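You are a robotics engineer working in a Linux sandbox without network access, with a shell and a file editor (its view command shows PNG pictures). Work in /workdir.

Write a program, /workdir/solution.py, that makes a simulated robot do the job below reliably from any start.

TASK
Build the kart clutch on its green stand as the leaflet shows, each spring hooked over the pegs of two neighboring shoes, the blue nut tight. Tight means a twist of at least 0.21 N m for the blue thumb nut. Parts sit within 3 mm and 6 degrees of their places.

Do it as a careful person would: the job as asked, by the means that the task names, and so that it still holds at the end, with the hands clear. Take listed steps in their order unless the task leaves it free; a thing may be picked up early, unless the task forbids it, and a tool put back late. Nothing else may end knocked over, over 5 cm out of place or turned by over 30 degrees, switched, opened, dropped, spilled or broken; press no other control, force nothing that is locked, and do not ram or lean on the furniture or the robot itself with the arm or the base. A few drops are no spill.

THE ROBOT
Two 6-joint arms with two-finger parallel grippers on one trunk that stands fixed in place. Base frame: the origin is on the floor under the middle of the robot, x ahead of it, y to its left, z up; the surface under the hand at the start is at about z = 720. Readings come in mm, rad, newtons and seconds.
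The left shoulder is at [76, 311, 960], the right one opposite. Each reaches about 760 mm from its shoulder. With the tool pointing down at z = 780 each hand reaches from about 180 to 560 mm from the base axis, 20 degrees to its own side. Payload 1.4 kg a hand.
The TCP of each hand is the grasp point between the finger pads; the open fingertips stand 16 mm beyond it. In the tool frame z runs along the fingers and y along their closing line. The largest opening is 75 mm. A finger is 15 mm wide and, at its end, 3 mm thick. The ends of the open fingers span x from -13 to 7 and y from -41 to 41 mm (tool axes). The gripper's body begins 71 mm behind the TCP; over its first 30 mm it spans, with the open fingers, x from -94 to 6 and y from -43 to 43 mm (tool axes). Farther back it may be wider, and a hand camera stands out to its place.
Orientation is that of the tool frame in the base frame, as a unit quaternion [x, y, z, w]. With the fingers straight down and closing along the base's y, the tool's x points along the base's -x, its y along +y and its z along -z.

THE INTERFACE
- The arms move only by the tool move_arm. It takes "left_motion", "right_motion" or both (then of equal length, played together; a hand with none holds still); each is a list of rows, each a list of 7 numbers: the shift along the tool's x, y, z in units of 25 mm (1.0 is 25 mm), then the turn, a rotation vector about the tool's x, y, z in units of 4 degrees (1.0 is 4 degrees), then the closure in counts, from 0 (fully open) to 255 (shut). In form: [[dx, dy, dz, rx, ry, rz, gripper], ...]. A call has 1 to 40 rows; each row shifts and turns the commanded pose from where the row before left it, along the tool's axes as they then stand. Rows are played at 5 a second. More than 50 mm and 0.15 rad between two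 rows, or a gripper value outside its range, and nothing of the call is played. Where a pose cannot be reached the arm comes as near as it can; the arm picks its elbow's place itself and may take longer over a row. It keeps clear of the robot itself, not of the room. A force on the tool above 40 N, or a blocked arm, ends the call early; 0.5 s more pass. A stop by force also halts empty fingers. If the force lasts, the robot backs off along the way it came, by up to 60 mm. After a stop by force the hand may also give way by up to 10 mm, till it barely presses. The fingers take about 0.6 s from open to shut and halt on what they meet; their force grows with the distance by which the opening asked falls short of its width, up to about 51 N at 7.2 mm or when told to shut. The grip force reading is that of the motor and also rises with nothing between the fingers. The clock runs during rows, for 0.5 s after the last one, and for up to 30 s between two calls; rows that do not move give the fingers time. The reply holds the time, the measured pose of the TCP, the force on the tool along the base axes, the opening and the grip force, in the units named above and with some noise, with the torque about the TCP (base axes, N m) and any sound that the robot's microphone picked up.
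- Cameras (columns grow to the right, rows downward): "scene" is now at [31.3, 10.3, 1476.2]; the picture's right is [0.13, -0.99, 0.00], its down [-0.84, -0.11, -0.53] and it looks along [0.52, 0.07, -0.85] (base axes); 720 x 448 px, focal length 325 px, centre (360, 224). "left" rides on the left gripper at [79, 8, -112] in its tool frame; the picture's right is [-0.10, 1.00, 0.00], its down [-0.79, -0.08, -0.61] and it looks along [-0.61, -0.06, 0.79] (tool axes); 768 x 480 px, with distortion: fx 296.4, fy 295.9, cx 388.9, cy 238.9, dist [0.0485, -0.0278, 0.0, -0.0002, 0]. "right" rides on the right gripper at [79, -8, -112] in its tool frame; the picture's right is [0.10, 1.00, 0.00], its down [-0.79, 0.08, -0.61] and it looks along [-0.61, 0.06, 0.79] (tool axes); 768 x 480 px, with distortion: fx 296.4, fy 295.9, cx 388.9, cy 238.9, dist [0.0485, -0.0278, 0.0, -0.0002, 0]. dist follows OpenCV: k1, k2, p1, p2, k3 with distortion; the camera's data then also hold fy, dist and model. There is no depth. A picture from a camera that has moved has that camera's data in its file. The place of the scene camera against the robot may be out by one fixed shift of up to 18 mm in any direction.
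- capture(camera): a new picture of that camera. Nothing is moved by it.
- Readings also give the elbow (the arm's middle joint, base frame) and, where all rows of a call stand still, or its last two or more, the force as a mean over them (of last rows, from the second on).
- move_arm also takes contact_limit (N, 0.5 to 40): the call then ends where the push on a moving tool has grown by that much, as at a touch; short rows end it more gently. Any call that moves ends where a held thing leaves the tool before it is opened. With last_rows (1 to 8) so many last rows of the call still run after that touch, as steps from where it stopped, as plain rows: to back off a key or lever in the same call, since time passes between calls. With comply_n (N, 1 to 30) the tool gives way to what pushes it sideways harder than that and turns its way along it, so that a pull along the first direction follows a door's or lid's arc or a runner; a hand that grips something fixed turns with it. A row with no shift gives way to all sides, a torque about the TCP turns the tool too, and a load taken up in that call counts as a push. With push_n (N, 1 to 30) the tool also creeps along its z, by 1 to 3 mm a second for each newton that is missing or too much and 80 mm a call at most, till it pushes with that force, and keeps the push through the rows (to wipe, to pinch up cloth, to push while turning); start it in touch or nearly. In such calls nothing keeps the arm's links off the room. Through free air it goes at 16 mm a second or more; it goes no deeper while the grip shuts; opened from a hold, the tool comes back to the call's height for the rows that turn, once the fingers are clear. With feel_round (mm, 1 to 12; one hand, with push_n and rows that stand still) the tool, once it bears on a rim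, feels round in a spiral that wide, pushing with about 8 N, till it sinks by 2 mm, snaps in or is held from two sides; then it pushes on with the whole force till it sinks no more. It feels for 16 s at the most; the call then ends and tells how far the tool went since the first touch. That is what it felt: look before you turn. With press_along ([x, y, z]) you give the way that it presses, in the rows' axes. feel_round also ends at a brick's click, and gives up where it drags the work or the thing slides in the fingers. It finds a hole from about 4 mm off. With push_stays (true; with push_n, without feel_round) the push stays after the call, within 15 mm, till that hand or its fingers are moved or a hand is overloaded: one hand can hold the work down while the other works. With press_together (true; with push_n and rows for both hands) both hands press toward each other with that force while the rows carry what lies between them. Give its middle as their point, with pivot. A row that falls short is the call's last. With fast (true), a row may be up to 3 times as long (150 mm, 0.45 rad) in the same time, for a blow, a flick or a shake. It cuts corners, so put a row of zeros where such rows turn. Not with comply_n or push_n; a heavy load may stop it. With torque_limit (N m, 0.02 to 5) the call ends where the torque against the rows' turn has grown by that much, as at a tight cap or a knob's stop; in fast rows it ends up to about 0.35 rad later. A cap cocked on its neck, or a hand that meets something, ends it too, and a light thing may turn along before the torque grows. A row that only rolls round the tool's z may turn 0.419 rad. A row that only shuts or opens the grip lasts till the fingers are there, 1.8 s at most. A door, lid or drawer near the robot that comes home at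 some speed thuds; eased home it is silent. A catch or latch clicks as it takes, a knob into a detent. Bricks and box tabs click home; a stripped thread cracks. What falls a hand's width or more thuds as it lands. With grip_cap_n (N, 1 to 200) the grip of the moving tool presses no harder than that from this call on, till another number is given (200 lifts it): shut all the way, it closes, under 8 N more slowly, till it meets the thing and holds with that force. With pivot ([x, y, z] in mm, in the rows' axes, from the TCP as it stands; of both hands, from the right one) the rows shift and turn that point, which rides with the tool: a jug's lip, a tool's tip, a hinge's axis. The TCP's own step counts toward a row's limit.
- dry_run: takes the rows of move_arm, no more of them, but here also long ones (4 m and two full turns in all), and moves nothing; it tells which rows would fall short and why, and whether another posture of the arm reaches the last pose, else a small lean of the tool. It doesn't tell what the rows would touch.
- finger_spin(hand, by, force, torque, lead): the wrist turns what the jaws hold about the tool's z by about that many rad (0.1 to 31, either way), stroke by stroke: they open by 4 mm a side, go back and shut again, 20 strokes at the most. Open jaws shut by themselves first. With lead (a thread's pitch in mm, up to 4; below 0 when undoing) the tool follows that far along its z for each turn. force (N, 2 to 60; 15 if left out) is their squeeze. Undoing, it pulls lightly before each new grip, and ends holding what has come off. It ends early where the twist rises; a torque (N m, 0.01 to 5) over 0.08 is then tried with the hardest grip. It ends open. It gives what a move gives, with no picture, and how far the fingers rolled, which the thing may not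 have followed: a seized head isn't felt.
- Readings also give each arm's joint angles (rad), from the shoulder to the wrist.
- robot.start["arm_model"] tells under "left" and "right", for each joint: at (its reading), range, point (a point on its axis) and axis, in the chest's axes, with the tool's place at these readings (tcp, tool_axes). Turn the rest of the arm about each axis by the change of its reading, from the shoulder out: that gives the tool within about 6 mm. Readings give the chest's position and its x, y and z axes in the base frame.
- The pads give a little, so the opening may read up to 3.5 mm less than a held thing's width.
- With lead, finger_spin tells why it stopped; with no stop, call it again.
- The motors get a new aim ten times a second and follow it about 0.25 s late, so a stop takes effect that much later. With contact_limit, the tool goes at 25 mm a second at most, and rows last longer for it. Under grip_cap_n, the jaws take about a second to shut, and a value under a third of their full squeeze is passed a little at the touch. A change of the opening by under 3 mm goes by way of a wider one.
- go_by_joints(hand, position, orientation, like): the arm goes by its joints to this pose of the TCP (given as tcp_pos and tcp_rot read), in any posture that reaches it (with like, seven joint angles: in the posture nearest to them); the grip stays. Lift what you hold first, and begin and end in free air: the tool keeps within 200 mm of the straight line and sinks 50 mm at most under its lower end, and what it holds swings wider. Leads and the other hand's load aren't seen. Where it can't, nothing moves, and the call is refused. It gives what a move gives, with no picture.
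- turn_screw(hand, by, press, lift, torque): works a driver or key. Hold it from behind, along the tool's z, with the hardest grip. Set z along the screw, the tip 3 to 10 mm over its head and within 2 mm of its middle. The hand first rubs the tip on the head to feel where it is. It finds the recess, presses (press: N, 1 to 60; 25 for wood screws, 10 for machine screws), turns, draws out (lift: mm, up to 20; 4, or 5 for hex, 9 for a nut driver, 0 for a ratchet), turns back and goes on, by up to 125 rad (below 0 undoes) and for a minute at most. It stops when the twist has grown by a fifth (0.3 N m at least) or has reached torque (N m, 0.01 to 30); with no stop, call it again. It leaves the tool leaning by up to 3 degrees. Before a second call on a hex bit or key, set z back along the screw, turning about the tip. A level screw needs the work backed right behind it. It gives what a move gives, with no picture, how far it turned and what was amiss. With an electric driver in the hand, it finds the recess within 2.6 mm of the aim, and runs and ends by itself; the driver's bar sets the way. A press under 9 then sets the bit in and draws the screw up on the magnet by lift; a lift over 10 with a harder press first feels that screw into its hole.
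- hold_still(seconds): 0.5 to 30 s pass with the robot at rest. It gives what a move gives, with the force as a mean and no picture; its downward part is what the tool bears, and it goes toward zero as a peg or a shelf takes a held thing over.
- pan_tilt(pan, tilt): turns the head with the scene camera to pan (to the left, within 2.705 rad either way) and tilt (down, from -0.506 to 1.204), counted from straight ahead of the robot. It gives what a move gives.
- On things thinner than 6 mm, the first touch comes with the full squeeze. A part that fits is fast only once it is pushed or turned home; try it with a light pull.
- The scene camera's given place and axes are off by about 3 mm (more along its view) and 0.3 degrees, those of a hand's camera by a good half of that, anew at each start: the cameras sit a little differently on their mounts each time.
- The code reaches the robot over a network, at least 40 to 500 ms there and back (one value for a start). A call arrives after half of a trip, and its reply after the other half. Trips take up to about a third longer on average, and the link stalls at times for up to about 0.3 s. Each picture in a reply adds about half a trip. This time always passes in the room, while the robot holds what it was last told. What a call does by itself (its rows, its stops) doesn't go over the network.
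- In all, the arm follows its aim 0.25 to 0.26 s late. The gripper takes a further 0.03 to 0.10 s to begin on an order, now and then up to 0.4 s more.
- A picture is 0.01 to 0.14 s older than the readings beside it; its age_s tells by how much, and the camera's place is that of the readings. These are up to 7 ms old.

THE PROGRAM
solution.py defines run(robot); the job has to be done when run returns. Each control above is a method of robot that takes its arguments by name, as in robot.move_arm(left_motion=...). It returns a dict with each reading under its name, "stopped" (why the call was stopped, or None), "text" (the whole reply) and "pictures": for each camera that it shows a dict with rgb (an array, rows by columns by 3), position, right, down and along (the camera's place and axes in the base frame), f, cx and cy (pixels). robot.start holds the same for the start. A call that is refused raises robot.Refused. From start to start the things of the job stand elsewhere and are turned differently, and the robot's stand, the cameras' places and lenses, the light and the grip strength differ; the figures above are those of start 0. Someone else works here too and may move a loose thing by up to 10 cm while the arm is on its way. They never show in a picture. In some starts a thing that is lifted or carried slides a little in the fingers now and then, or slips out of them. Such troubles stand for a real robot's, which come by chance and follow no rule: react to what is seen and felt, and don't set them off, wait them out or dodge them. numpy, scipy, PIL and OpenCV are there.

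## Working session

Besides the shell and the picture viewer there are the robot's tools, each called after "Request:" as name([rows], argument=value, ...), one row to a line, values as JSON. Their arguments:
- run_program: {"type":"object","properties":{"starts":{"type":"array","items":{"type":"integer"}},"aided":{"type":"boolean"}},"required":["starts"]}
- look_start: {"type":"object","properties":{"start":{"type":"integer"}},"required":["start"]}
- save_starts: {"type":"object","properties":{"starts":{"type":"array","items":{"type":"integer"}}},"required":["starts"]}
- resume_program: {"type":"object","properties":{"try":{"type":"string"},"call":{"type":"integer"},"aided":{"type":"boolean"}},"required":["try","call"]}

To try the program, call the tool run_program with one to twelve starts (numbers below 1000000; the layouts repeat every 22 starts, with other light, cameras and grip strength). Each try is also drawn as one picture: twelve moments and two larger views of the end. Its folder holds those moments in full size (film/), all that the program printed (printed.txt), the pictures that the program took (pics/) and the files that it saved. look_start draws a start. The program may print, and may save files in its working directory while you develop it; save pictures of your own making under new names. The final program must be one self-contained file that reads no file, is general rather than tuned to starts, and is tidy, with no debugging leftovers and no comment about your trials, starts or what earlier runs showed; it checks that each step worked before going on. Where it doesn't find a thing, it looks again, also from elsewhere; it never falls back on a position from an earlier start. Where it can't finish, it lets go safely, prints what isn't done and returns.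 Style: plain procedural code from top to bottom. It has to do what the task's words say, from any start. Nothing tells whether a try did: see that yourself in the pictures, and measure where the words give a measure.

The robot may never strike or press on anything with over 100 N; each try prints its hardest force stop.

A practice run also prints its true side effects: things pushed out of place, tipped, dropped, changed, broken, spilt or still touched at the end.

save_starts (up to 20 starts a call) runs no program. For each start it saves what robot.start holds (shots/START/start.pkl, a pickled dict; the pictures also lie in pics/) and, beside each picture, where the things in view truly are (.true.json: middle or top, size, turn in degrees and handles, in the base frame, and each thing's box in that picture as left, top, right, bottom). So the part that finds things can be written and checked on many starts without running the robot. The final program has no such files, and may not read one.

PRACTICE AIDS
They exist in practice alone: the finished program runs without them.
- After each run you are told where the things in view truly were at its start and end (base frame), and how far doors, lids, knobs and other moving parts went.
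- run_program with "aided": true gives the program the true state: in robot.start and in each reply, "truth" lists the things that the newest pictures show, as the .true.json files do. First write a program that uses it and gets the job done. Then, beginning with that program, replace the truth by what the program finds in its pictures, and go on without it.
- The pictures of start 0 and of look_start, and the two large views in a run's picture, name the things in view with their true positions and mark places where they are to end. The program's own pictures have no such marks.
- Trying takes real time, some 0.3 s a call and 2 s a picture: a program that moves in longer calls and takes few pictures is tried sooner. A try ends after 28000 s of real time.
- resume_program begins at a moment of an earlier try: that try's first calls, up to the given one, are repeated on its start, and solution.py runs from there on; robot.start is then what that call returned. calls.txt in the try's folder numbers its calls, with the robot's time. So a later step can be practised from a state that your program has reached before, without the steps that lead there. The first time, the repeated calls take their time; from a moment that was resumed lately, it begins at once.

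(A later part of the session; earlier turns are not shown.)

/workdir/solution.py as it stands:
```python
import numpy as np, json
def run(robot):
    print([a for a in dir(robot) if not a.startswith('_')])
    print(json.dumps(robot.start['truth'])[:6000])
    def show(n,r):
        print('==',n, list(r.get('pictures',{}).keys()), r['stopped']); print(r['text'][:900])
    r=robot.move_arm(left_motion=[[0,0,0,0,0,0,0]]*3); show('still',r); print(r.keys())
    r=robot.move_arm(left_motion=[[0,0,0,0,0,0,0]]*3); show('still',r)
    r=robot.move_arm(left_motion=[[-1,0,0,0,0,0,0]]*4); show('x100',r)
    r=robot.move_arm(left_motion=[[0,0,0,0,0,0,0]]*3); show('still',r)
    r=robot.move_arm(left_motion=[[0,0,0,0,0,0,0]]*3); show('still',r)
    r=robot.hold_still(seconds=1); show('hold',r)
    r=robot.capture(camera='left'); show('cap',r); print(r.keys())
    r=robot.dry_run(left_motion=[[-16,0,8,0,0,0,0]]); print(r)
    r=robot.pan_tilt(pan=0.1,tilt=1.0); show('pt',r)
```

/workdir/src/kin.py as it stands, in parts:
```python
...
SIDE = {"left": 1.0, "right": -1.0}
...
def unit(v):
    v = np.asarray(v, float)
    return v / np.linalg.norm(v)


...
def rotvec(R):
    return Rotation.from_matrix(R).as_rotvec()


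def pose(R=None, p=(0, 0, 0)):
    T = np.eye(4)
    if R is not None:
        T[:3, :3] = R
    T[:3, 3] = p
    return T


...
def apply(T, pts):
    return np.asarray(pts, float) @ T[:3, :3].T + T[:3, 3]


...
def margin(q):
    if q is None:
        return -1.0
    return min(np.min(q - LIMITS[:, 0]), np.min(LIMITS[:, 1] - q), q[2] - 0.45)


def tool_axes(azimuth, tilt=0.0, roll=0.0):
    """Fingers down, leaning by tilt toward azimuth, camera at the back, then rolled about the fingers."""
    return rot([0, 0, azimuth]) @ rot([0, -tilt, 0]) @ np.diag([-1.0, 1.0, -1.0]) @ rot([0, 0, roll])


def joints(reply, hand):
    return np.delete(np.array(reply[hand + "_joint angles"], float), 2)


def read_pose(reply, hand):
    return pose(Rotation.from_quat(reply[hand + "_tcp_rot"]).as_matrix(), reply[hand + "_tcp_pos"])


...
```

```bash
cd /workdir; cat > src/x_common.py <<'E'

np.set_printoptions(precision=3, suppress=True, linewidth=170)
import pickle
def quat(R): return Rotation.from_matrix(R).as_quat()
def jgo(robot,hand,T):
    q=ik(hand,T)
    r=robot.go_by_joints(hand=hand,position=[float(v) for v in T[:3,3]],orientation=[float(v) for v in quat(T[:3,:3])],like=[float(v) for v in np.insert(q,2,0)])
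    return r
def rows_between(A,B,grip,step=45.,turn=0.14,n=None):
    D=inv(A)@B
    w=rotvec(D[:3,:3])
    n=n or max(1,math.ceil(np.linalg.norm(D[:3,3])/step),math.ceil(np.linalg.norm(w)/turn))
    rows=[];prev=np.eye(4)
    for i in range(1,n+1):
        cur=pose(rot(w*i/n),D[:3,3]*i/n)
        d=inv(prev)@cur;prev=cur
        rows.append([*(d[:3,3]/25).tolist(),*(np.degrees(rotvec(d[:3,:3]))/4).tolist(),grip])
    return rows
def rows_joint(hand,A,B,grip):
    qa,qb=ik(hand,A),ik(hand,B)
    for n in range(1,60):
        Ts=[fk(hand,qa+(qb-qa)*i/n) for i in range(n+1)]
        ds=[inv(a)@b for a,b in zip(Ts,Ts[1:])]
        if all(np.linalg.norm(d[:3,3])<45 and np.linalg.norm(rotvec(d[:3,:3]))<0.14 for d in ds): break
    return [[*(d[:3,3]/25).tolist(),*(np.degrees(rotvec(d[:3,:3]))/4).tolist(),grip] for d in ds]
CAM={'left':pose(rot([-0.4966,-0.5475,1.6016]),[79,8,-112.8]),'right':pose(rot([-0.5334,-0.484,1.4156]),[79,-8,-112.8])}
def look_pose(hand,target,dist,tilt,roll=0.,px=(0,-0.45)):
    """tool pose whose camera sees target at normalized picture position px at distance dist"""
    target=np.array(target,float)
    az=math.atan2(target[1]-300*SIDE[hand],target[0]-60)
    R=tool_axes(az,tilt,roll)
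    pt=apply(CAM[hand],unit([px[0],px[1],1])*dist)
    return pose(R,target-R@pt)
E
cat > src/x1.py <<'E'
def run(robot):
    cmd={h:read_pose(robot.start,h) for h in SIDE}
    log=[]
    def go(h,T,g=0,name=''):
        q=ik(h,T)
        if margin(q)<0.0: print('unreachable',name,q); return False
        rows=rows_joint(h,cmd[h],T,g)+[[0,0,0,0,0,0,g]]*2
        r=robot.move_arm(**{h+'_motion':rows}); cmd[h]=T
        print(name,r['t'],r['stopped'],'q',q,'dq',joints(r,h)-q,'dp',np.array(r[h+'_tcp_pos'])-T[:3,3],'F',r[h+'_mean force'])
        return r
    def shot(h,name,target,dist,tilt=0,roll=0,px=(0,-0.35),g=0):
        T=look_pose(h,target,dist,math.radians(tilt),math.radians(roll),px)
        print(name,T[:3,3])
        if T[2,3]<790 and name!='low': print('too low');
        up=T.copy();up[2,3]=max(T[2,3],850)
        a=cmd[h].copy()
        if a[2,3]<850: a[2,3]=850; go(h,a,g)
        if not go(h,up,g,name): return
        r=go(h,T,g,name)
        p=robot.capture(camera=h)
        log.append((name,h,r,p['pictures'][h],p['truth']))
    S=[455,108,760]
    shot('left','stand',S,190,0,0)
    shot('left','stand',S,190,20,0)
    shot('left','stand_side',[455,108,770],170,50,0,(0,-0.5))
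    shot('left','plate',[281,117,725],170,0,0)
    shot('left','plate',[281,117,725],170,20,0)
    shot('left','nut',[310,410,725],170,0,0)
    shot('left','guard',[514,549,725],170,15,0)
    shot('left','bush',[633,437,740],170,40,0)
    shot('left','drum',[520,265,760],170,15,0)
    shot('left','leaf',[830,150,830],330,55,0,(0,-0.3))
    go('left',pose(tool_axes(0.5),[300,480,900]))
    shot('right','rack',[470,-280,735],200,0,0)
    shot('right','rack',[430,-305,735],160,10,0)
    shot('right','rack',[500,-310,735],160,25,0)
    shot('right','shoe',[459,-47,735],160,25,0)
    shot('right','shoe',[203,-167,735],160,-10,0)
    shot('right','weight',[371,-28,735],160,10,0)
    pickle.dump(log,open('log1.pkl','wb'))
E
cat > mk.sh <<'E'
#!/bin/bash
cd /workdir; : > solution.py; for f in "$@"; do cat src/$f.py >> solution.py; printf '\n\n' >> solution.py; done; python3 -m py_compile solution.py
E
chmod +x mk.sh; ./mk.sh kin x_common x1
python3 - <<'E'
import json,numpy as np
c=json.load(open('start0/pics/000_scene.json'))
for n,(u,v,z) in dict(stand=(347,232,730),nut=(211,279,728),drum=(287,203,760),washer=(507,232,735),plate=(329,295,729),leafL=(284,140,720),leafR=(416,161,720)).items():
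    d=np.array(c['along'])+np.array(c['right'])*(u-360)/c['f']+np.array(c['down'])*(v-224)/c['f']
    print(n,c['position']+d*(z-c['position'][2])/d[2])
E
```

```text
stand [458.26467165 101.97364706 730.        ]
nut [283.86326835 411.7625123  728.        ]
drum [509.12552394 272.33394715 760.        ]
washer [ 511.14218342 -316.86878348  735.        ]
plate [281.75292324 118.02581974 729.        ]
leafL [778.87797585 358.94856755 720.        ]
leafR [744.20613327 -69.98499742 720.        ]
```

```bash
cd /workdir; sed -i "s/S=\[455,108,760\]/S=[458,102,760]/; s/\[310,410,725\]/[284,412,725]/" src/x1.py; ./mk.sh kin x_common x1; cat > t2.py <<'E'
exec(open('solution.py').read())
for h,n,t,d,ti,px in [('left','s',[458,102,760],190,0,-.35),('left','s',[458,102,760],190,20,-.35),('left','s',[458,102,770],170,50,-.5),('left','p',[281,117,725],170,0,-.35),('left','p',[281,117,725],170,20,-.35),('left','b',[633,437,740],170,40,-.35),('left','leaf',[830,150,830],330,55,-.3),('right','r',[430,-305,735],160,10,-.35),('right','r',[203,-167,735],160,-10,-.35),('right','r',[500,-310,735],160,25,-.35),('right','r',[459,-47,735],160,25,-.35)]:
    T=look_pose(h,t,d,math.radians(ti),0,(0,px)); print(n,T[:3,3],ik(h,T),margin(ik(h,T)),(T@CAM[h])[:3,3])
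E
python3 t2.py
```

```text
s [474.167  91.557 827.424] [0.466 1.103 0.752 1.286 1.571 0.004] 0.24898268183311756 [406.999 133.908 940.224]
s [452.487 102.343 829.9  ] [0.467 0.604 1.643 0.546 1.573 0.005] 0.9893977790085791 [355.044 159.755 908.877]
s [445.424 102.898 840.07 ] [ 0.476  0.319  2.3   -0.35   1.582  0.009] 0.7540626226731395 [326.158 171.167 852.059]
p [298.822  98.653 773.453] [0.699 0.588 1.941 0.613 1.571 0.008] 0.922338999955296 [243.077 155.199 886.253]
p [284.877 110.2   779.228] [0.702 0.277 2.411 0.105 1.574 0.009] 0.6428401619492119 [203.087 188.314 858.206]
b [622.297 431.598 793.462] [-0.229  0.927  1.348  0.169  1.574  0.004] 0.8976849305187538 [491.059 408.446 829.092]
leaf [651.806 188.312 910.029] [ 0.185  0.703  1.421  0.058  1.565 -0.004] 0.970718240412271 [518.164 222.496 910.016]
r [ 451.431 -302.195  778.346] [-0.006  0.677  1.738  0.553  1.572  0.008] 0.982430563931058 [ 353.944 -308.879  875.714]
r [ 226.467 -140.949  768.416] [0.759 0.52  2.153 0.642 1.569 0.01 ] 0.8927103239614931 [ 189.29  -186.451  893.22 ]
r [ 509.511 -307.122  782.405] [-0.015  0.669  1.77   0.266  1.574  0.007] 1.2689242861885661 [ 390.09  -312.409  851.25 ]
r [465.318 -39.33  782.405] [0.572 0.772 1.581 0.352 1.574 0.006] 1.1313185585206837 [ 368.875 -109.956  851.25 ]
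```

Request:
run_program(starts=[0], aided=true)

```text
start 0: the program ran to its end; ended at 79 s after 63 calls; force stops 0; side effects: none; picture: runs/004_start0/film.png
truly, at the start (base frame, mm): black spacer middle [645.0, 170.0, 724.0], turned 79.0 degrees; drive plate middle [281.0, 117.0, 729.0], turned 153.0 degrees; clutch shoe middle [203.0, -167.0, 732.0], turned 162.0 degrees; brass weight middle [593.0, 62.0, 732.0], turned 81.0 degrees; red spring middle [415.0, -314.0, 735.0], turned -57.0 degrees; clutch shoe middle [645.0, -75.0, 732.0], turned -12.0 degrees; brass weight middle [724.0, -192.0, 732.0], turned 175.0 degrees; red spring middle [457.0, -287.0, 735.0], turned -57.0 degrees; clutch shoe middle [670.0, 49.0, 732.0], turned -151.0 degrees; brass weight middle [371.0, -28.0, 732.0], turned 152.0 degrees; red spring middle [499.0, -260.0, 735.0], turned -57.0 degrees; clutch shoe middle [459.0, -47.0, 732.0], turned 73.0 degrees; brass weight middle [621.0, -149.0, 732.0], turned -118.0 degrees; red spring middle [541.0, -233.0, 735.0], turned -57.0 degrees; bronze bush middle [633.0, 437.0, 740.0], turned -106.0 degrees; gold grease guard middle [514.0, 549.0, 725.0], turned 106.0 degrees
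truly, at the end (base frame, mm): black spacer middle [645.0, 170.0, 724.0], turned 79.0 degrees; drive plate middle [281.0, 117.0, 729.0], turned 153.0 degrees; clutch shoe middle [203.0, -167.0, 732.0], turned 162.0 degrees; brass weight middle [593.0, 62.0, 732.0], turned 81.0 degrees; clutch shoe middle [645.0, -75.0, 732.0], turned -12.0 degrees; brass weight middle [724.0, -192.0, 732.0], turned 175.0 degrees; clutch shoe middle [670.0, 49.0, 732.0], turned -151.0 degrees; brass weight middle [371.0, -28.0, 732.0], turned 152.0 degrees; clutch shoe middle [459.0, -47.0, 732.0], turned 73.0 degrees; brass weight middle [621.0, -149.0, 732.0], turned -118.0 degrees; bronze bush middle [633.0, 437.0, 740.0], turned -106.0 degrees; gold grease guard middle [514.0, 549.0, 725.0], turned 106.0 degrees; clutch drum middle [504.0, 274.0, 745.0], turned -1.0 degrees; blue thumb nut middle [278.0, 404.0, 728.0], turned -179.0 degrees; parts board middle [478.0, -273.0, 727.0], turned -57.0 degrees
] F [0.7, 0.37, 2.54]
rack [ 451.431 -302.195  778.346]
too low
 56.9 None q [0.053 0.868 1.103 1.17  1.571 0.004] dq [ 0.003  0.013  0.028 -0.02  -0.004 -0.009] dp [ -4.581   0.756 -11.6  ] F [-3.89, -0.47, -2.2]
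rack 58.3 None q [-0.006  0.549  1.631  0.787  1.572  0.008] dq [ 0.004  0.022 -0.024  0.021 -0.001 -0.011] dp [-0.031  1.595 -3.1  ] F [5.55, 0.46, -0.16]
rack 59.6 None q [-0.006  0.677  1.738  0.553  1.572  0.008] dq [ 0.004 -0.01  -0.014  0.019 -0.001 -0.01 ] dp [1.669 1.395 6.554] F [0.72, 0.29, 1.84]
rack [ 509.511 -307.122  782.405]
too low
 61.1 None q [-0.006  0.549  1.631  0.787  1.572  0.008] dq [ 0.004  0.013  0.011 -0.01  -0.001 -0.01 ] dp [-2.731  1.295 -7.2  ] F [-0.64, 0.15, -2.48]
rack 62.5 None q [-0.015  0.542  1.675  0.488  1.574  0.007] dq [ 0.008  0.02  -0.013  0.013  0.    -0.01 ] dp [-0.711  3.322 -5.2  ] F [7.01, 0.67, -0.01]
rack 63.9 None q [-0.015  0.669  1.77   0.266  1.574  0.007] dq [ 0.006 -0.008 -0.014  0.017  0.    -0.01 ] dp [2.689 2.522 5.795] F [0.34, 0.55, 2.25]
shoe [465.318 -39.33  782.405]
too low
 65.4 None q [-0.015  0.542  1.675  0.488  1.574  0.007] dq [ 0.006  0.013  0.014 -0.019  0.    -0.01 ] dp [-1.811  2.322 -8.8  ] F [-0.98, 0.47, -3.12]
shoe 67.7 None q [0.572 0.66  1.484 0.562 1.574 0.006] dq [ 0.002 -0.025  0.024 -0.016 -0.008 -0.006] dp [-2.618  1.33   5.1  ] F [-8.05, -4.68, -0.38]
shoe 69.1 None q [0.572 0.772 1.581 0.352 1.574 0.006] dq [ 0.004 -0.015 -0.012  0.02  -0.008 -0.004] dp [-0.018  3.43   8.995] F [0.47, 0.67, 2.34]
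shoe [ 226.467 -140.949  768.416]
too low
 70.6 None q [0.572 0.66  1.484 0.562 1.574 0.006] dq [ 0.002  0.017  0.007 -0.01  -0.008 -0.006] dp [ -2.718   0.83  -10.   ] F [-0.66, -0.25, -3.13]
shoe 72.8 None q [0.759 0.31  2.053 0.953 1.569 0.01 ] dq [-0.007  0.022 -0.014 -0.009 -0.009 -0.01 ] dp [ 4.633  2.949 -3.1  ] F [4.08, 2.49, -1.34]
shoe 74.2 None q [0.759 0.52  2.153 0.642 1.569 0.01 ] dq [-0.003 -0.012 -0.008  0.016 -0.009 -0.007] dp [1.433 1.449 4.484] F [0.93, -0.14, 1.65]
weight [385.065 -11.589 778.346]
too low
 75.7 None q [0.759 0.31  2.053 0.953 1.569 0.01 ] dq [-0.005  0.004  0.012 -0.014 -0.007 -0.008] dp [-0.967 -1.451 -3.4  ] F [0.0, -1.67, -1.76]
weight 77.7 None q [0.725 0.712 1.361 0.893 1.572 0.007] dq [ 0.008 -0.019  0.014  0.008 -0.006 -0.005] dp [-5.465  0.189  4.3  ] F [-6.07, -4.59, -0.08]
weight 79.0 None q [0.725 0.82  1.476 0.671 1.572 0.007] dq [ 0.01  -0.01  -0.012  0.018 -0.006 -0.004] dp [-1.865  4.589  6.954] F [0.37, 0.99, 1.71]
```

```bash
cd /workdir; ls runs/004_start0 runs/004_start0/pics | grep -v json | tr '\n' ' '; cat > crop.py <<'E'
import sys,glob
from PIL import Image
# crop.py out scale cols  file:x0,y0,x1,y1 ...
out,sc,cols=sys.argv[1],float(sys.argv[2]),int(sys.argv[3])
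ims=[]
for a in sys.argv[4:]:
    f,*b=a.split(':'); im=Image.open(f).convert('RGB')
    if b: im=im.crop(tuple(map(int,b[0].split(','))))
    ims.append(im.resize((int(im.width*sc),int(im.height*sc)),Image.BICUBIC if sc>=1 else Image.LANCZOS))
w=max(i.width for i in ims);h=max(i.height for i in ims)
W=Image.new('RGB',(w*cols,h*((len(ims)+cols-1)//cols)))
for k,i in enumerate(ims): W.paste(i,((k%cols)*w,(k//cols)*h))
W.save(out)
E
f=($(ls runs/004_start0/pics/*.png | tail -n +4)); python3 crop.py v/a.png 1 2 ${f[0]} ${f[2]} ${f[3]} ${f[9]}
```

```text
runs/004_start0: calls.txt film film.png log1.pkl pics printed.txt solution.py  runs/004_start0/pics: 000_left.png 000_right.png 000_scene.png 004_left.png 008_left.png 013_left.png 018_left.png 023_left.png 028_left.png 033_left.png 037_left.png 042_left.png 047_left.png 052_right.png 057_right.png 061_right.png 066_right.png 071_right.png 076_right.png 
```

View /workdir/v/a.png

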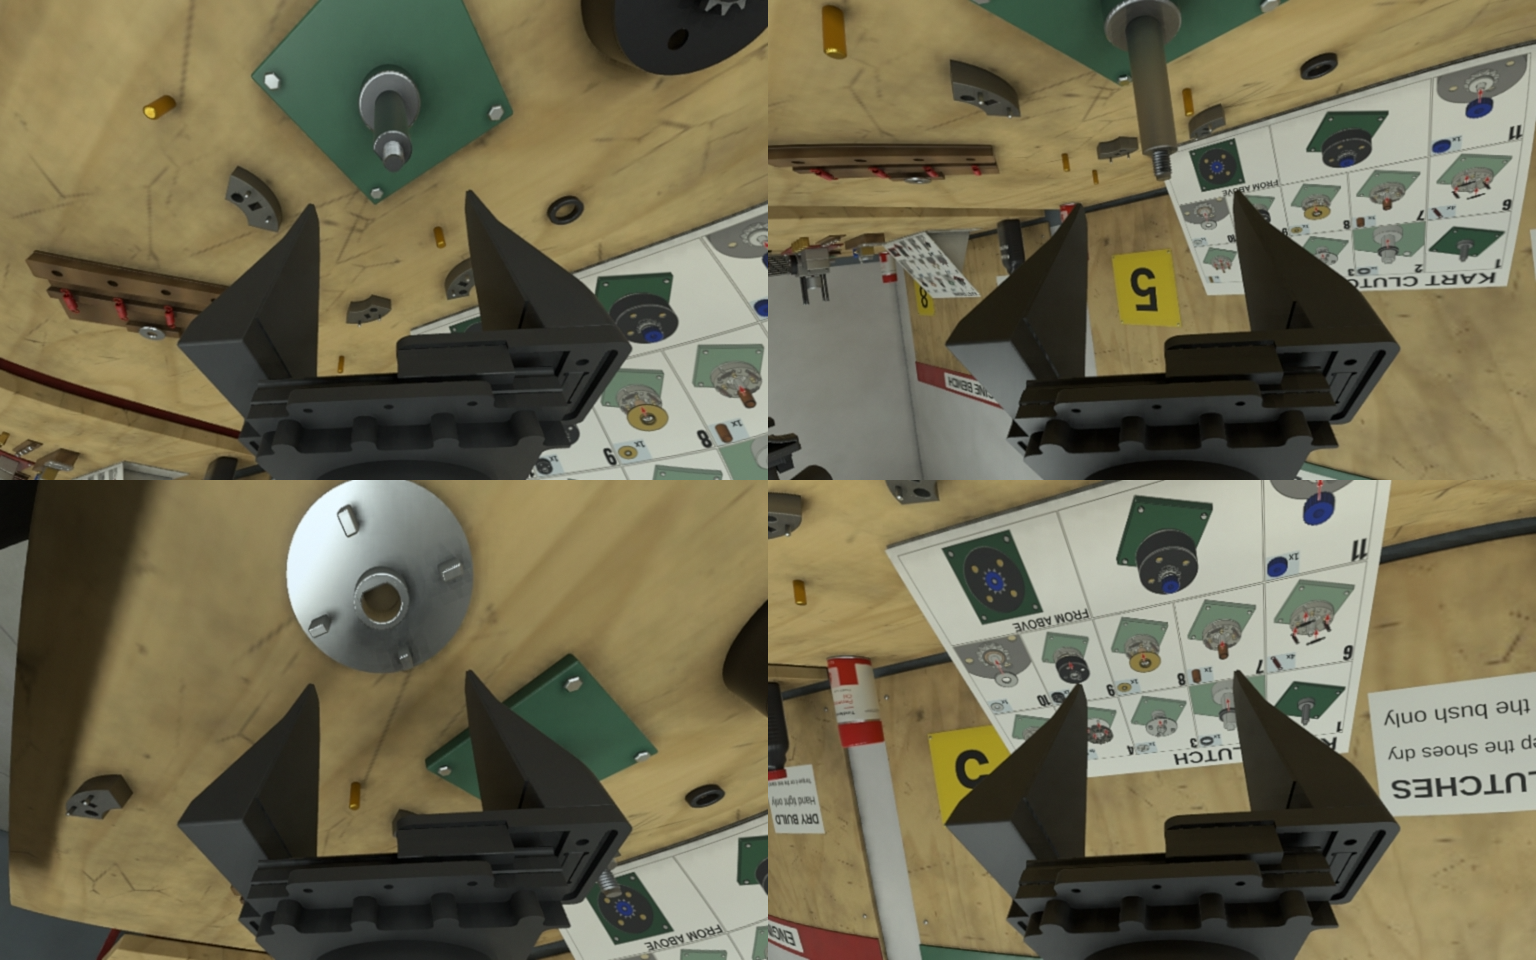

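```bash
cd /workdir; P=runs/004_start0/pics; python3 crop.py v/a.png 2.2 3 $P/004_left.png:280,0,500,220 $P/008_left.png:280,0,500,220 $P/013_left.png:280,0,500,220 $P/018_left.png:280,0,500,220 $P/023_left.png:280,0,500,220 $P/028_left.png:280,0,500,220;  python3 crop.py v/b.png 2.2 3 $P/033_left.png:280,0,500,220 $P/037_left.png:280,0,500,220 $P/042_left.png:280,0,500,220 $P/066_right.png:280,0,500,220 $P/071_right.png:280,0,500,220 $P/076_right.png:280,0,500,220; python3 crop.py v/c.png 2 1 $P/052_right.png:0,0,768,260 $P/061_right.png:0,0,768,260
```

```text
(no output)
```

View /workdir/v/a.png

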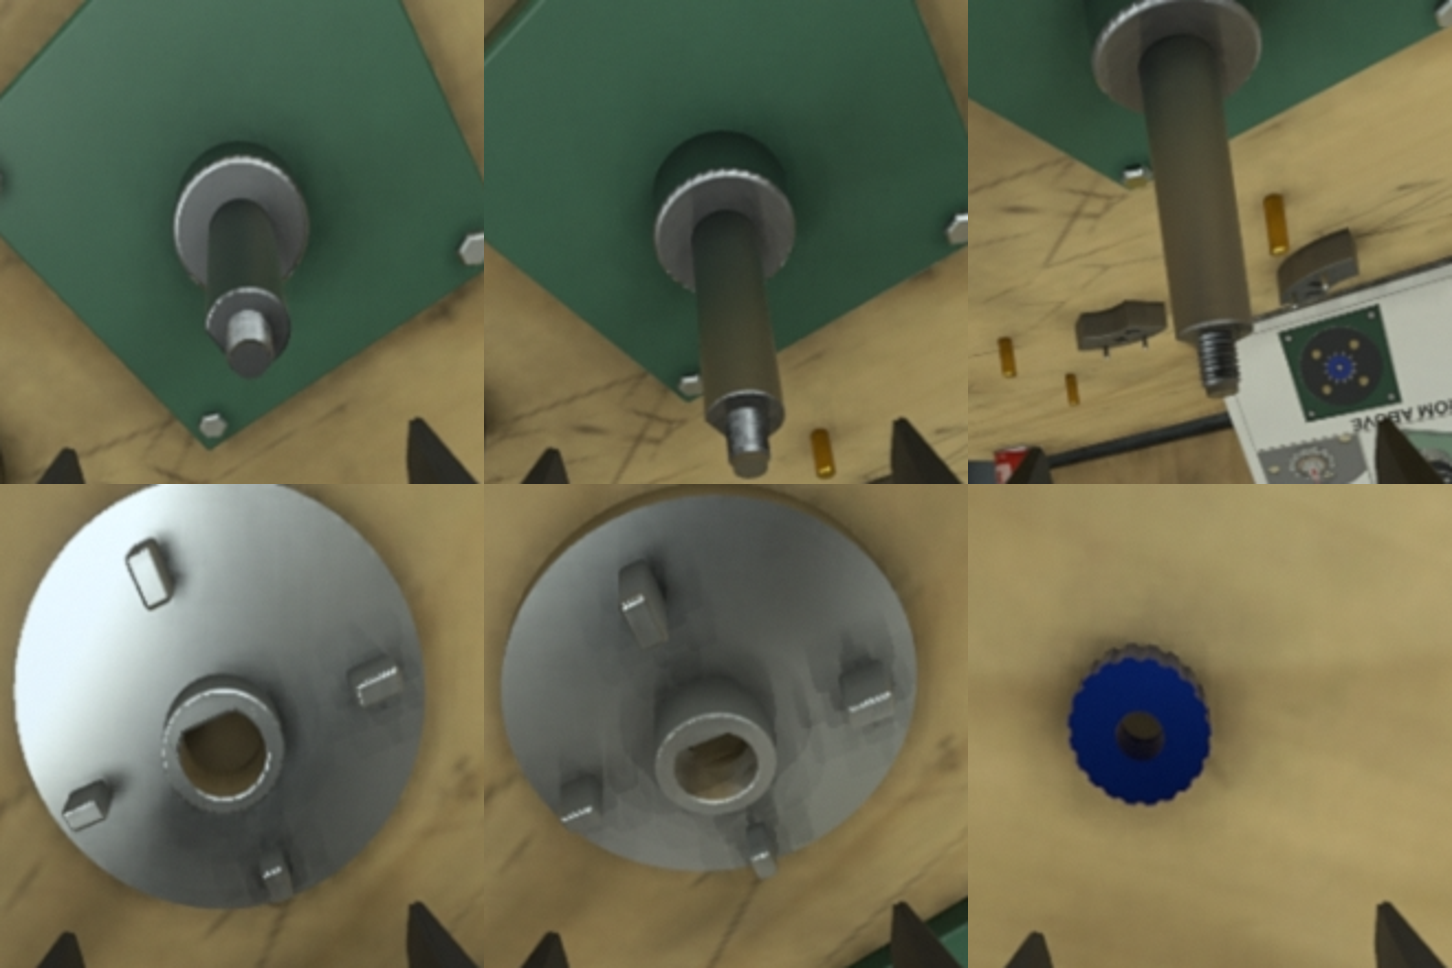

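View /workdir/v/b.png

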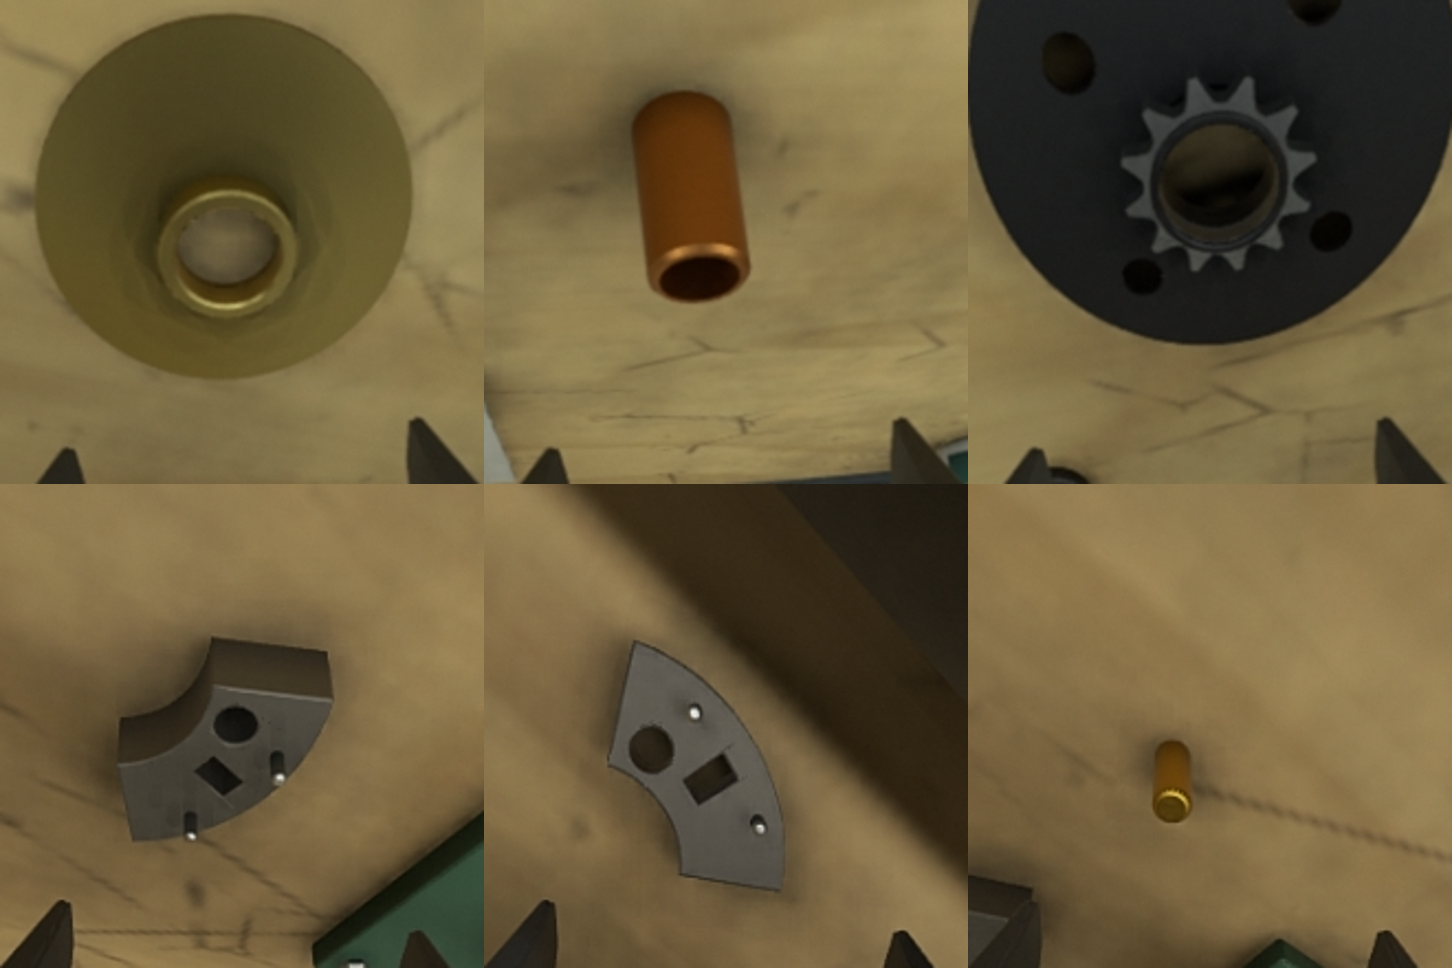

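View /workdir/v/c.png

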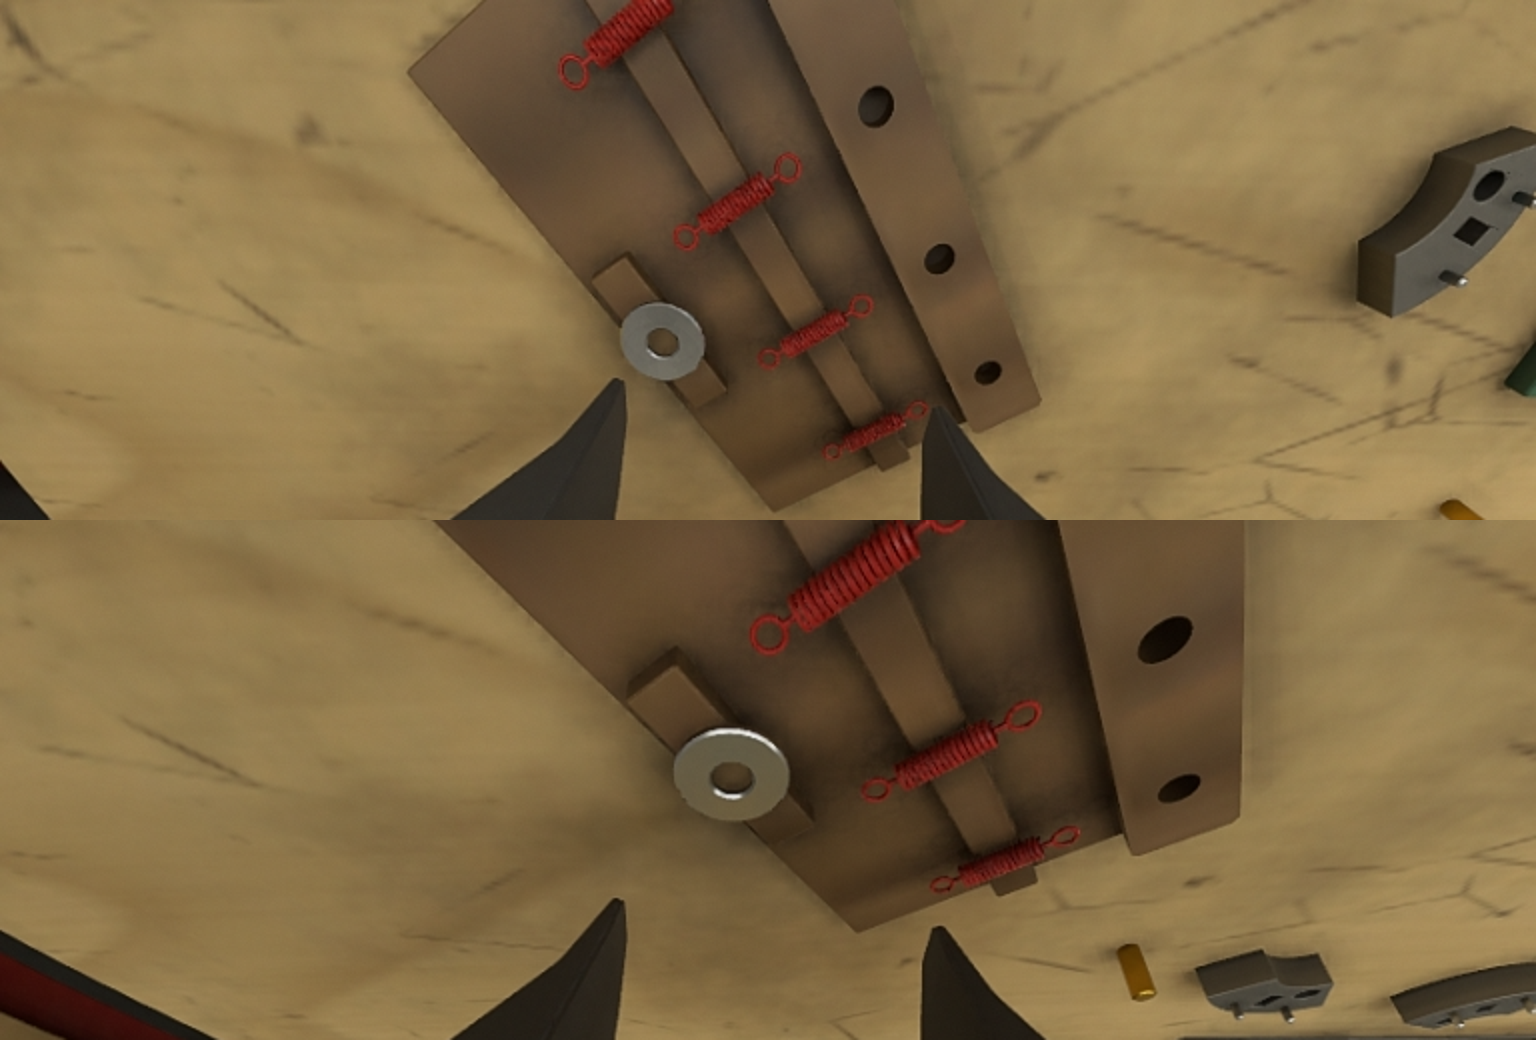

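```bash
cd /workdir; cat > src/x2.py <<'E'
def run(robot):
    cmd={h:read_pose(robot.start,h) for h in SIDE}
    log=[];fr=[]
    def go(h,T,g=0,name='',still=2):
        q=ik(h,T)
        if margin(q)<0.0: print('unreachable',name,q); return False
        rows=rows_joint(h,cmd[h],T,g)+[[0,0,0,0,0,0,g]]*still
        r=robot.move_arm(**{h+'_motion':rows}); cmd[h]=T
        r.pop('truth',None)
        fr.append((name,h,q,r))
        return r
    rng=np.random.default_rng(1)
    for h in SIDE:
        n=0
        while n<30:
            s=SIDE[h]
            tgt=[rng.uniform(280,560),s*rng.uniform(-50,400),720]
            T=look_pose(h,tgt,rng.uniform(250,330),math.radians(rng.uniform(-15,35)),math.radians(rng.uniform(-100,100)),(0,-0.35))
            T[:3,:3]=T[:3,:3]@rot([rng.normal()*0.15,0,0])
            if margin(ik(h,T))<0.05 or T[2,3]<860 or T[0,3]>600 or (T@CAM[h])[2,3]<880 or T[1,3]*s<-30: continue
            r=go(h,T,0,'cal')
            p=robot.capture(camera=h)
            log.append(('cal',h,r,p['pictures'][h],p['truth'],ik(h,T)));n+=1
        if h=='left':
            T0=pose(tool_axes(-0.46,0.15),[440,110,880]);q0=ik(h,T0)
            go(h,T0,0,'home')
            for j in range(6):
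                for d in [0.06,0.065,0.07,0.072,0.074,0.076,0.078,0.07,0.06,0.05,0.04,0.03,0.025,0.02,0.018,0.016,0.014,0.012,0.0]:
                    q=q0.copy();q[j]+=d
                    go(h,fk(h,q),0,'j%d'%j,0)
            go('left',pose(tool_axes(0.6),[280,500,950]))
    pickle.dump((log,fr),open('log2.pkl','wb'))
E
./mk.sh kin x_common x2
```

```text
(no output)
```

Request:
run_program(starts=[0,3], aided=true)

```text
start 0: the program ran to its end; ended at 279 s after 236 calls; force stops 0; side effects: none; picture: runs/005_start0/film.png
truly, at the start (base frame, mm): black spacer middle [645.0, 170.0, 724.0], turned 79.0 degrees; drive plate middle [281.0, 117.0, 729.0], turned 153.0 degrees; clutch shoe middle [203.0, -167.0, 732.0], turned 162.0 degrees; brass weight middle [593.0, 62.0, 732.0], turned 81.0 degrees; red spring middle [415.0, -314.0, 735.0], turned -57.0 degrees; clutch shoe middle [645.0, -75.0, 732.0], turned -12.0 degrees; brass weight middle [724.0, -192.0, 732.0], turned 175.0 degrees; red spring middle [457.0, -287.0, 735.0], turned -57.0 degrees; clutch shoe middle [670.0, 49.0, 732.0], turned -151.0 degrees; brass weight middle [371.0, -28.0, 732.0], turned 152.0 degrees; red spring middle [499.0, -260.0, 735.0], turned -57.0 degrees; clutch shoe middle [459.0, -47.0, 732.0], turned 73.0 degrees; brass weight middle [621.0, -149.0, 732.0], turned -118.0 degrees; red spring middle [541.0, -233.0, 735.0], turned -57.0 degrees; bronze bush middle [633.0, 437.0, 740.0], turned -106.0 degrees; gold grease guard middle [514.0, 549.0, 725.0], turned 106.0 degrees
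truly, at the end (base frame, mm): black spacer middle [645.0, 170.0, 724.0], turned 79.0 degrees; drive plate middle [281.0, 117.0, 729.0], turned 153.0 degrees; clutch shoe middle [203.0, -167.0, 732.0], turned 162.0 degrees; brass weight middle [593.0, 62.0, 732.0], turned 81.0 degrees; red spring middle [415.0, -314.0, 735.0], turned -57.0 degrees; clutch shoe middle [645.0, -75.0, 732.0], turned -12.0 degrees; brass weight middle [724.0, -192.0, 732.0], turned 175.0 degrees; red spring middle [457.0, -287.0, 735.0], turned -57.0 degrees; clutch shoe middle [670.0, 49.0, 732.0], turned -151.0 degrees; brass weight middle [371.0, -28.0, 732.0], turned 152.0 degrees; red spring middle [499.0, -260.0, 735.0], turned -57.0 degrees; clutch shoe middle [459.0, -47.0, 732.0], turned 73.0 degrees; brass weight middle [621.0, -149.0, 732.0], turned -118.0 degrees; red spring middle [541.0, -233.0, 735.0], turned -57.0 degrees; bronze bush middle [633.0, 437.0, 740.0], turned -106.0 degrees; gold grease guard middle [514.0, 549.0, 725.0], turned 106.0 degrees

start 3: the program ran to its end; ended at 353 s after 236 calls; force stops 0; side effects: none; picture: runs/005_start3/film.png
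truly, at the start (base frame, mm): black spacer middle [611.0, 70.0, 724.0], turned -165.0 degrees; drive plate middle [314.0, 142.0, 729.0], turned 77.0 degrees; clutch shoe middle [645.0, -327.0, 732.0], turned -7.0 degrees; brass weight middle [591.0, -392.0, 732.0], turned -136.0 degrees; red spring middle [362.0, -287.0, 735.0], turned -91.0 degrees; clutch shoe middle [617.0, -153.0, 732.0], turned 160.0 degrees; brass weight middle [567.0, -98.0, 732.0], turned 19.0 degrees; red spring middle [412.0, -288.0, 735.0], turned -91.0 degrees; clutch shoe middle [510.0, 191.0, 732.0], turned -9.0 degrees; brass weight middle [501.0, -404.0, 732.0], turned 50.0 degrees; red spring middle [462.0, -289.0, 735.0], turned -91.0 degrees; clutch shoe middle [353.0, -155.0, 732.0], turned -51.0 degrees; brass weight middle [446.0, -131.0, 732.0], turned -17.0 degrees; red spring middle [512.0, -290.0, 735.0], turned -91.0 degrees; bronze bush middle [376.0, 351.0, 740.0], turned 49.0 degrees; gold grease guard middle [469.0, 475.0, 725.0], turned -69.0 degrees
truly, at the end (base frame, mm): black spacer middle [611.0, 70.0, 724.0], turned -165.0 degrees; drive plate middle [314.0, 142.0, 729.0], turned 77.0 degrees; clutch shoe middle [645.0, -327.0, 732.0], turned -7.0 degrees; brass weight middle [591.0, -392.0, 732.0], turned -136.0 degrees; red spring middle [362.0, -287.0, 735.0], turned -91.0 degrees; clutch shoe middle [617.0, -153.0, 732.0], turned 160.0 degrees; brass weight middle [567.0, -98.0, 732.0], turned 19.0 degrees; red spring middle [412.0, -288.0, 735.0], turned -91.0 degrees; clutch shoe middle [510.0, 191.0, 732.0], turned -9.0 degrees; brass weight middle [501.0, -404.0, 732.0], turned 50.0 degrees; red spring middle [462.0, -289.0, 735.0], turned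 -91.0 degrees; clutch shoe middle [353.0, -155.0, 732.0], turned -51.0 degrees; brass weight middle [446.0, -131.0, 732.0], turned -17.0 degrees; red spring middle [512.0, -290.0, 735.0], turned -91.0 degrees; bronze bush middle [376.0, 351.0, 740.0], turned 49.0 degrees; gold grease guard middle [469.0, 475.0, 725.0], turned -69.0 degrees
```

```bash
ls /workdir/runs
```

```text
002_start1
003_start0
004_start0
005_start0
005_start3
```

```bash
cd /workdir; cat > t3.py <<'E'
import sys,pickle; sys.path.insert(0,'src')
from kin import *
np.set_printoptions(precision=1,suppress=True,linewidth=170)
for s in (0,3):
    log,fr=pickle.load(open(f'runs/005_start{s}/log2.pkl','rb'))
    q0=[f for f in fr if f[0]=='home'][0][2]
    for j in range(6):
        F=[f for f in fr if f[0]=='j%d'%j]
        if j==0: print('cmd',np.array([f[2][j]-q0[j] for f in F])*1e3)
        print('j%d '%j,np.array([joints(f[3],'left')[j]-q0[j] for f in F])*1e3)
    for h in SIDE:
        F=[f for f in fr if f[0]=='cal' and f[1]==h]
        dq=np.array([joints(f[3],h)-f[2] for f in F])[1:]*1e3
        mv=np.diff(np.array([f[2] for f in F]),axis=0)
        for j in range(6):
            p=dq[mv[:,j]>0.06,j];m=dq[mv[:,j]<-0.06,j]
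            print(h,j,'up %.1f+-%.1f down %.1f+-%.1f'%(p.mean(),p.std(),m.mean(),m.std()))
    print([round(f[3]['t'],1) for f in fr[28:40]])
E
python3 t3.py
```

```text
cmd [60. 65. 70. 72. 74. 76. 78. 70. 60. 50. 40. 30. 25. 20. 18. 16. 14. 12.  0.]
j0  [203.5 204.5 206.5 206.5 208.5 208.5 210.5 210.5 208.5 208.5 201.5 194.5 192.5 190.5 190.5 190.5 189.5 189.5 178.5]
j1  [259.3 260.3 260.3 260.3 274.3 276.3 276.3 276.3 276.3 274.3 274.3 274.3 272.3 272.3 272.3 272.3 272.3 272.3 269.3]
j2  [ -61.9  -51.9  -47.9  -44.9  -40.9  -40.9  -39.9  -40.9  -40.9  -44.9  -56.9  -74.9  -75.9  -84.9  -84.9  -84.9  -84.9  -88.9 -100.9]
j3  [134.9 141.9 146.9 155.9 153.9 153.9 153.9 153.9 153.9 143.9 139.9 127.9 125.9 118.9 118.9 118.9 111.9 111.9 103.9]
j4  [306.7 316.7 320.7 320.7 323.7 323.7 323.7 323.7 323.7 323.7 323.7 320.7 316.7 313.7 311.7 309.7 309.7 309.7 294.7]
j5  [-387.5 -377.5 -366.5 -364.5 -364.5 -364.5 -364.5 -364.5 -366.5 -366.5 -370.5 -380.5 -382.5 -392.5 -394.5 -397.5 -397.5 -401.5 -411.5]
left 0 up 205.2+-157.2 down 201.8+-300.2
left 1 up 96.9+-106.6 down 219.8+-203.6
left 2 up -75.9+-230.3 down 81.6+-262.1
left 3 up -81.2+-126.9 down 5.0+-151.0
left 4 up 184.3+-239.6 down 280.9+-107.1
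left 5 up -422.7+-297.3 down -308.2+-166.5
right 0 up -2.7+-3.9 down 6.7+-3.0
right 1 up -19.2+-3.5 down 20.3+-5.9
right 2 up -14.7+-3.5 down 19.4+-5.2
right 3 up -12.0+-4.6 down 15.4+-3.3
right 4 up -10.4+-2.4 down 12.3+-1.8
right 5 up -12.0+-2.0 down 15.9+-2.9
[88.4, 91.5, 94.9, 95.9, 96.7, 97.5, 98.3, 99.0, 99.8, 100.6, 101.4, 102.2]
cmd [60. 65. 70. 72. 74. 76. 78. 70. 60. 50. 40. 30. 25. 20. 18. 16. 14. 12.  0.]
j0  [159.5 161.5 163.5 163.5 166.5 166.5 170.5 168.5 164.5 163.5 157.5 150.5 145.5 142.5 140.5 138.5 136.5 133.5 128.5]
j1  [-53.7 -48.7 -42.7 -41.7 -39.7 -34.7 -34.7 -34.7 -34.7 -35.7 -35.7 -35.7 -37.7 -37.7 -42.7 -44.7 -44.7 -44.7 -63.7]
j2  [316.1 325.1 339.1 339.1 339.1 339.1 339.1 339.1 339.1 339.1 337.1 329.1 329.1 329.1 327.1 327.1 327.1 325.1 323.1]
j3  [-378.1 -359.1 -357.1 -350.1 -349.1 -349.1 -342.1 -340.1 -343.1 -343.1 -364.1 -383.1 -389.1 -392.1 -397.1 -397.1 -397.1 -397.1 -415.1]
j4  [758.7 767.7 768.7 770.7 774.7 775.7 775.7 775.7 774.7 774.7 774.7 774.7 774.7 772.7 768.7 767.7 767.7 767.7 755.7]
j5  [-397.5 -390.5 -380.5 -378.5 -378.5 -378.5 -368.5 -368.5 -368.5 -370.5 -382.5 -390.5 -396.5 -403.5 -403.5 -406.5 -406.5 -411.5 -420.5]
left 0 up 113.6+-166.6 down 140.7+-322.6
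left 1 up 42.8+-114.1 down 106.1+-155.3
left 2 up -25.0+-202.3 down 106.2+-255.2
left 3 up -219.3+-233.8 down -187.7+-322.5
left 4 up 338.6+-392.4 down 438.3+-271.8
left 5 up -464.1+-304.8 down -350.9+-185.1
right 0 up -3.5+-5.6 down 5.6+-3.6
right 1 up -21.4+-7.1 down 17.7+-9.4
right 2 up -7.7+-4.2 down 26.8+-9.3
right 3 up -21.6+-7.9 down 12.1+-6.5
right 4 up -11.1+-4.3 down 10.9+-2.3
right 5 up -16.6+-4.3 down 18.3+-5.3
[108.3, 112.2, 116.2, 117.3, 118.4, 119.3, 120.4, 121.6, 122.6, 123.6, 124.7, 125.7]
```

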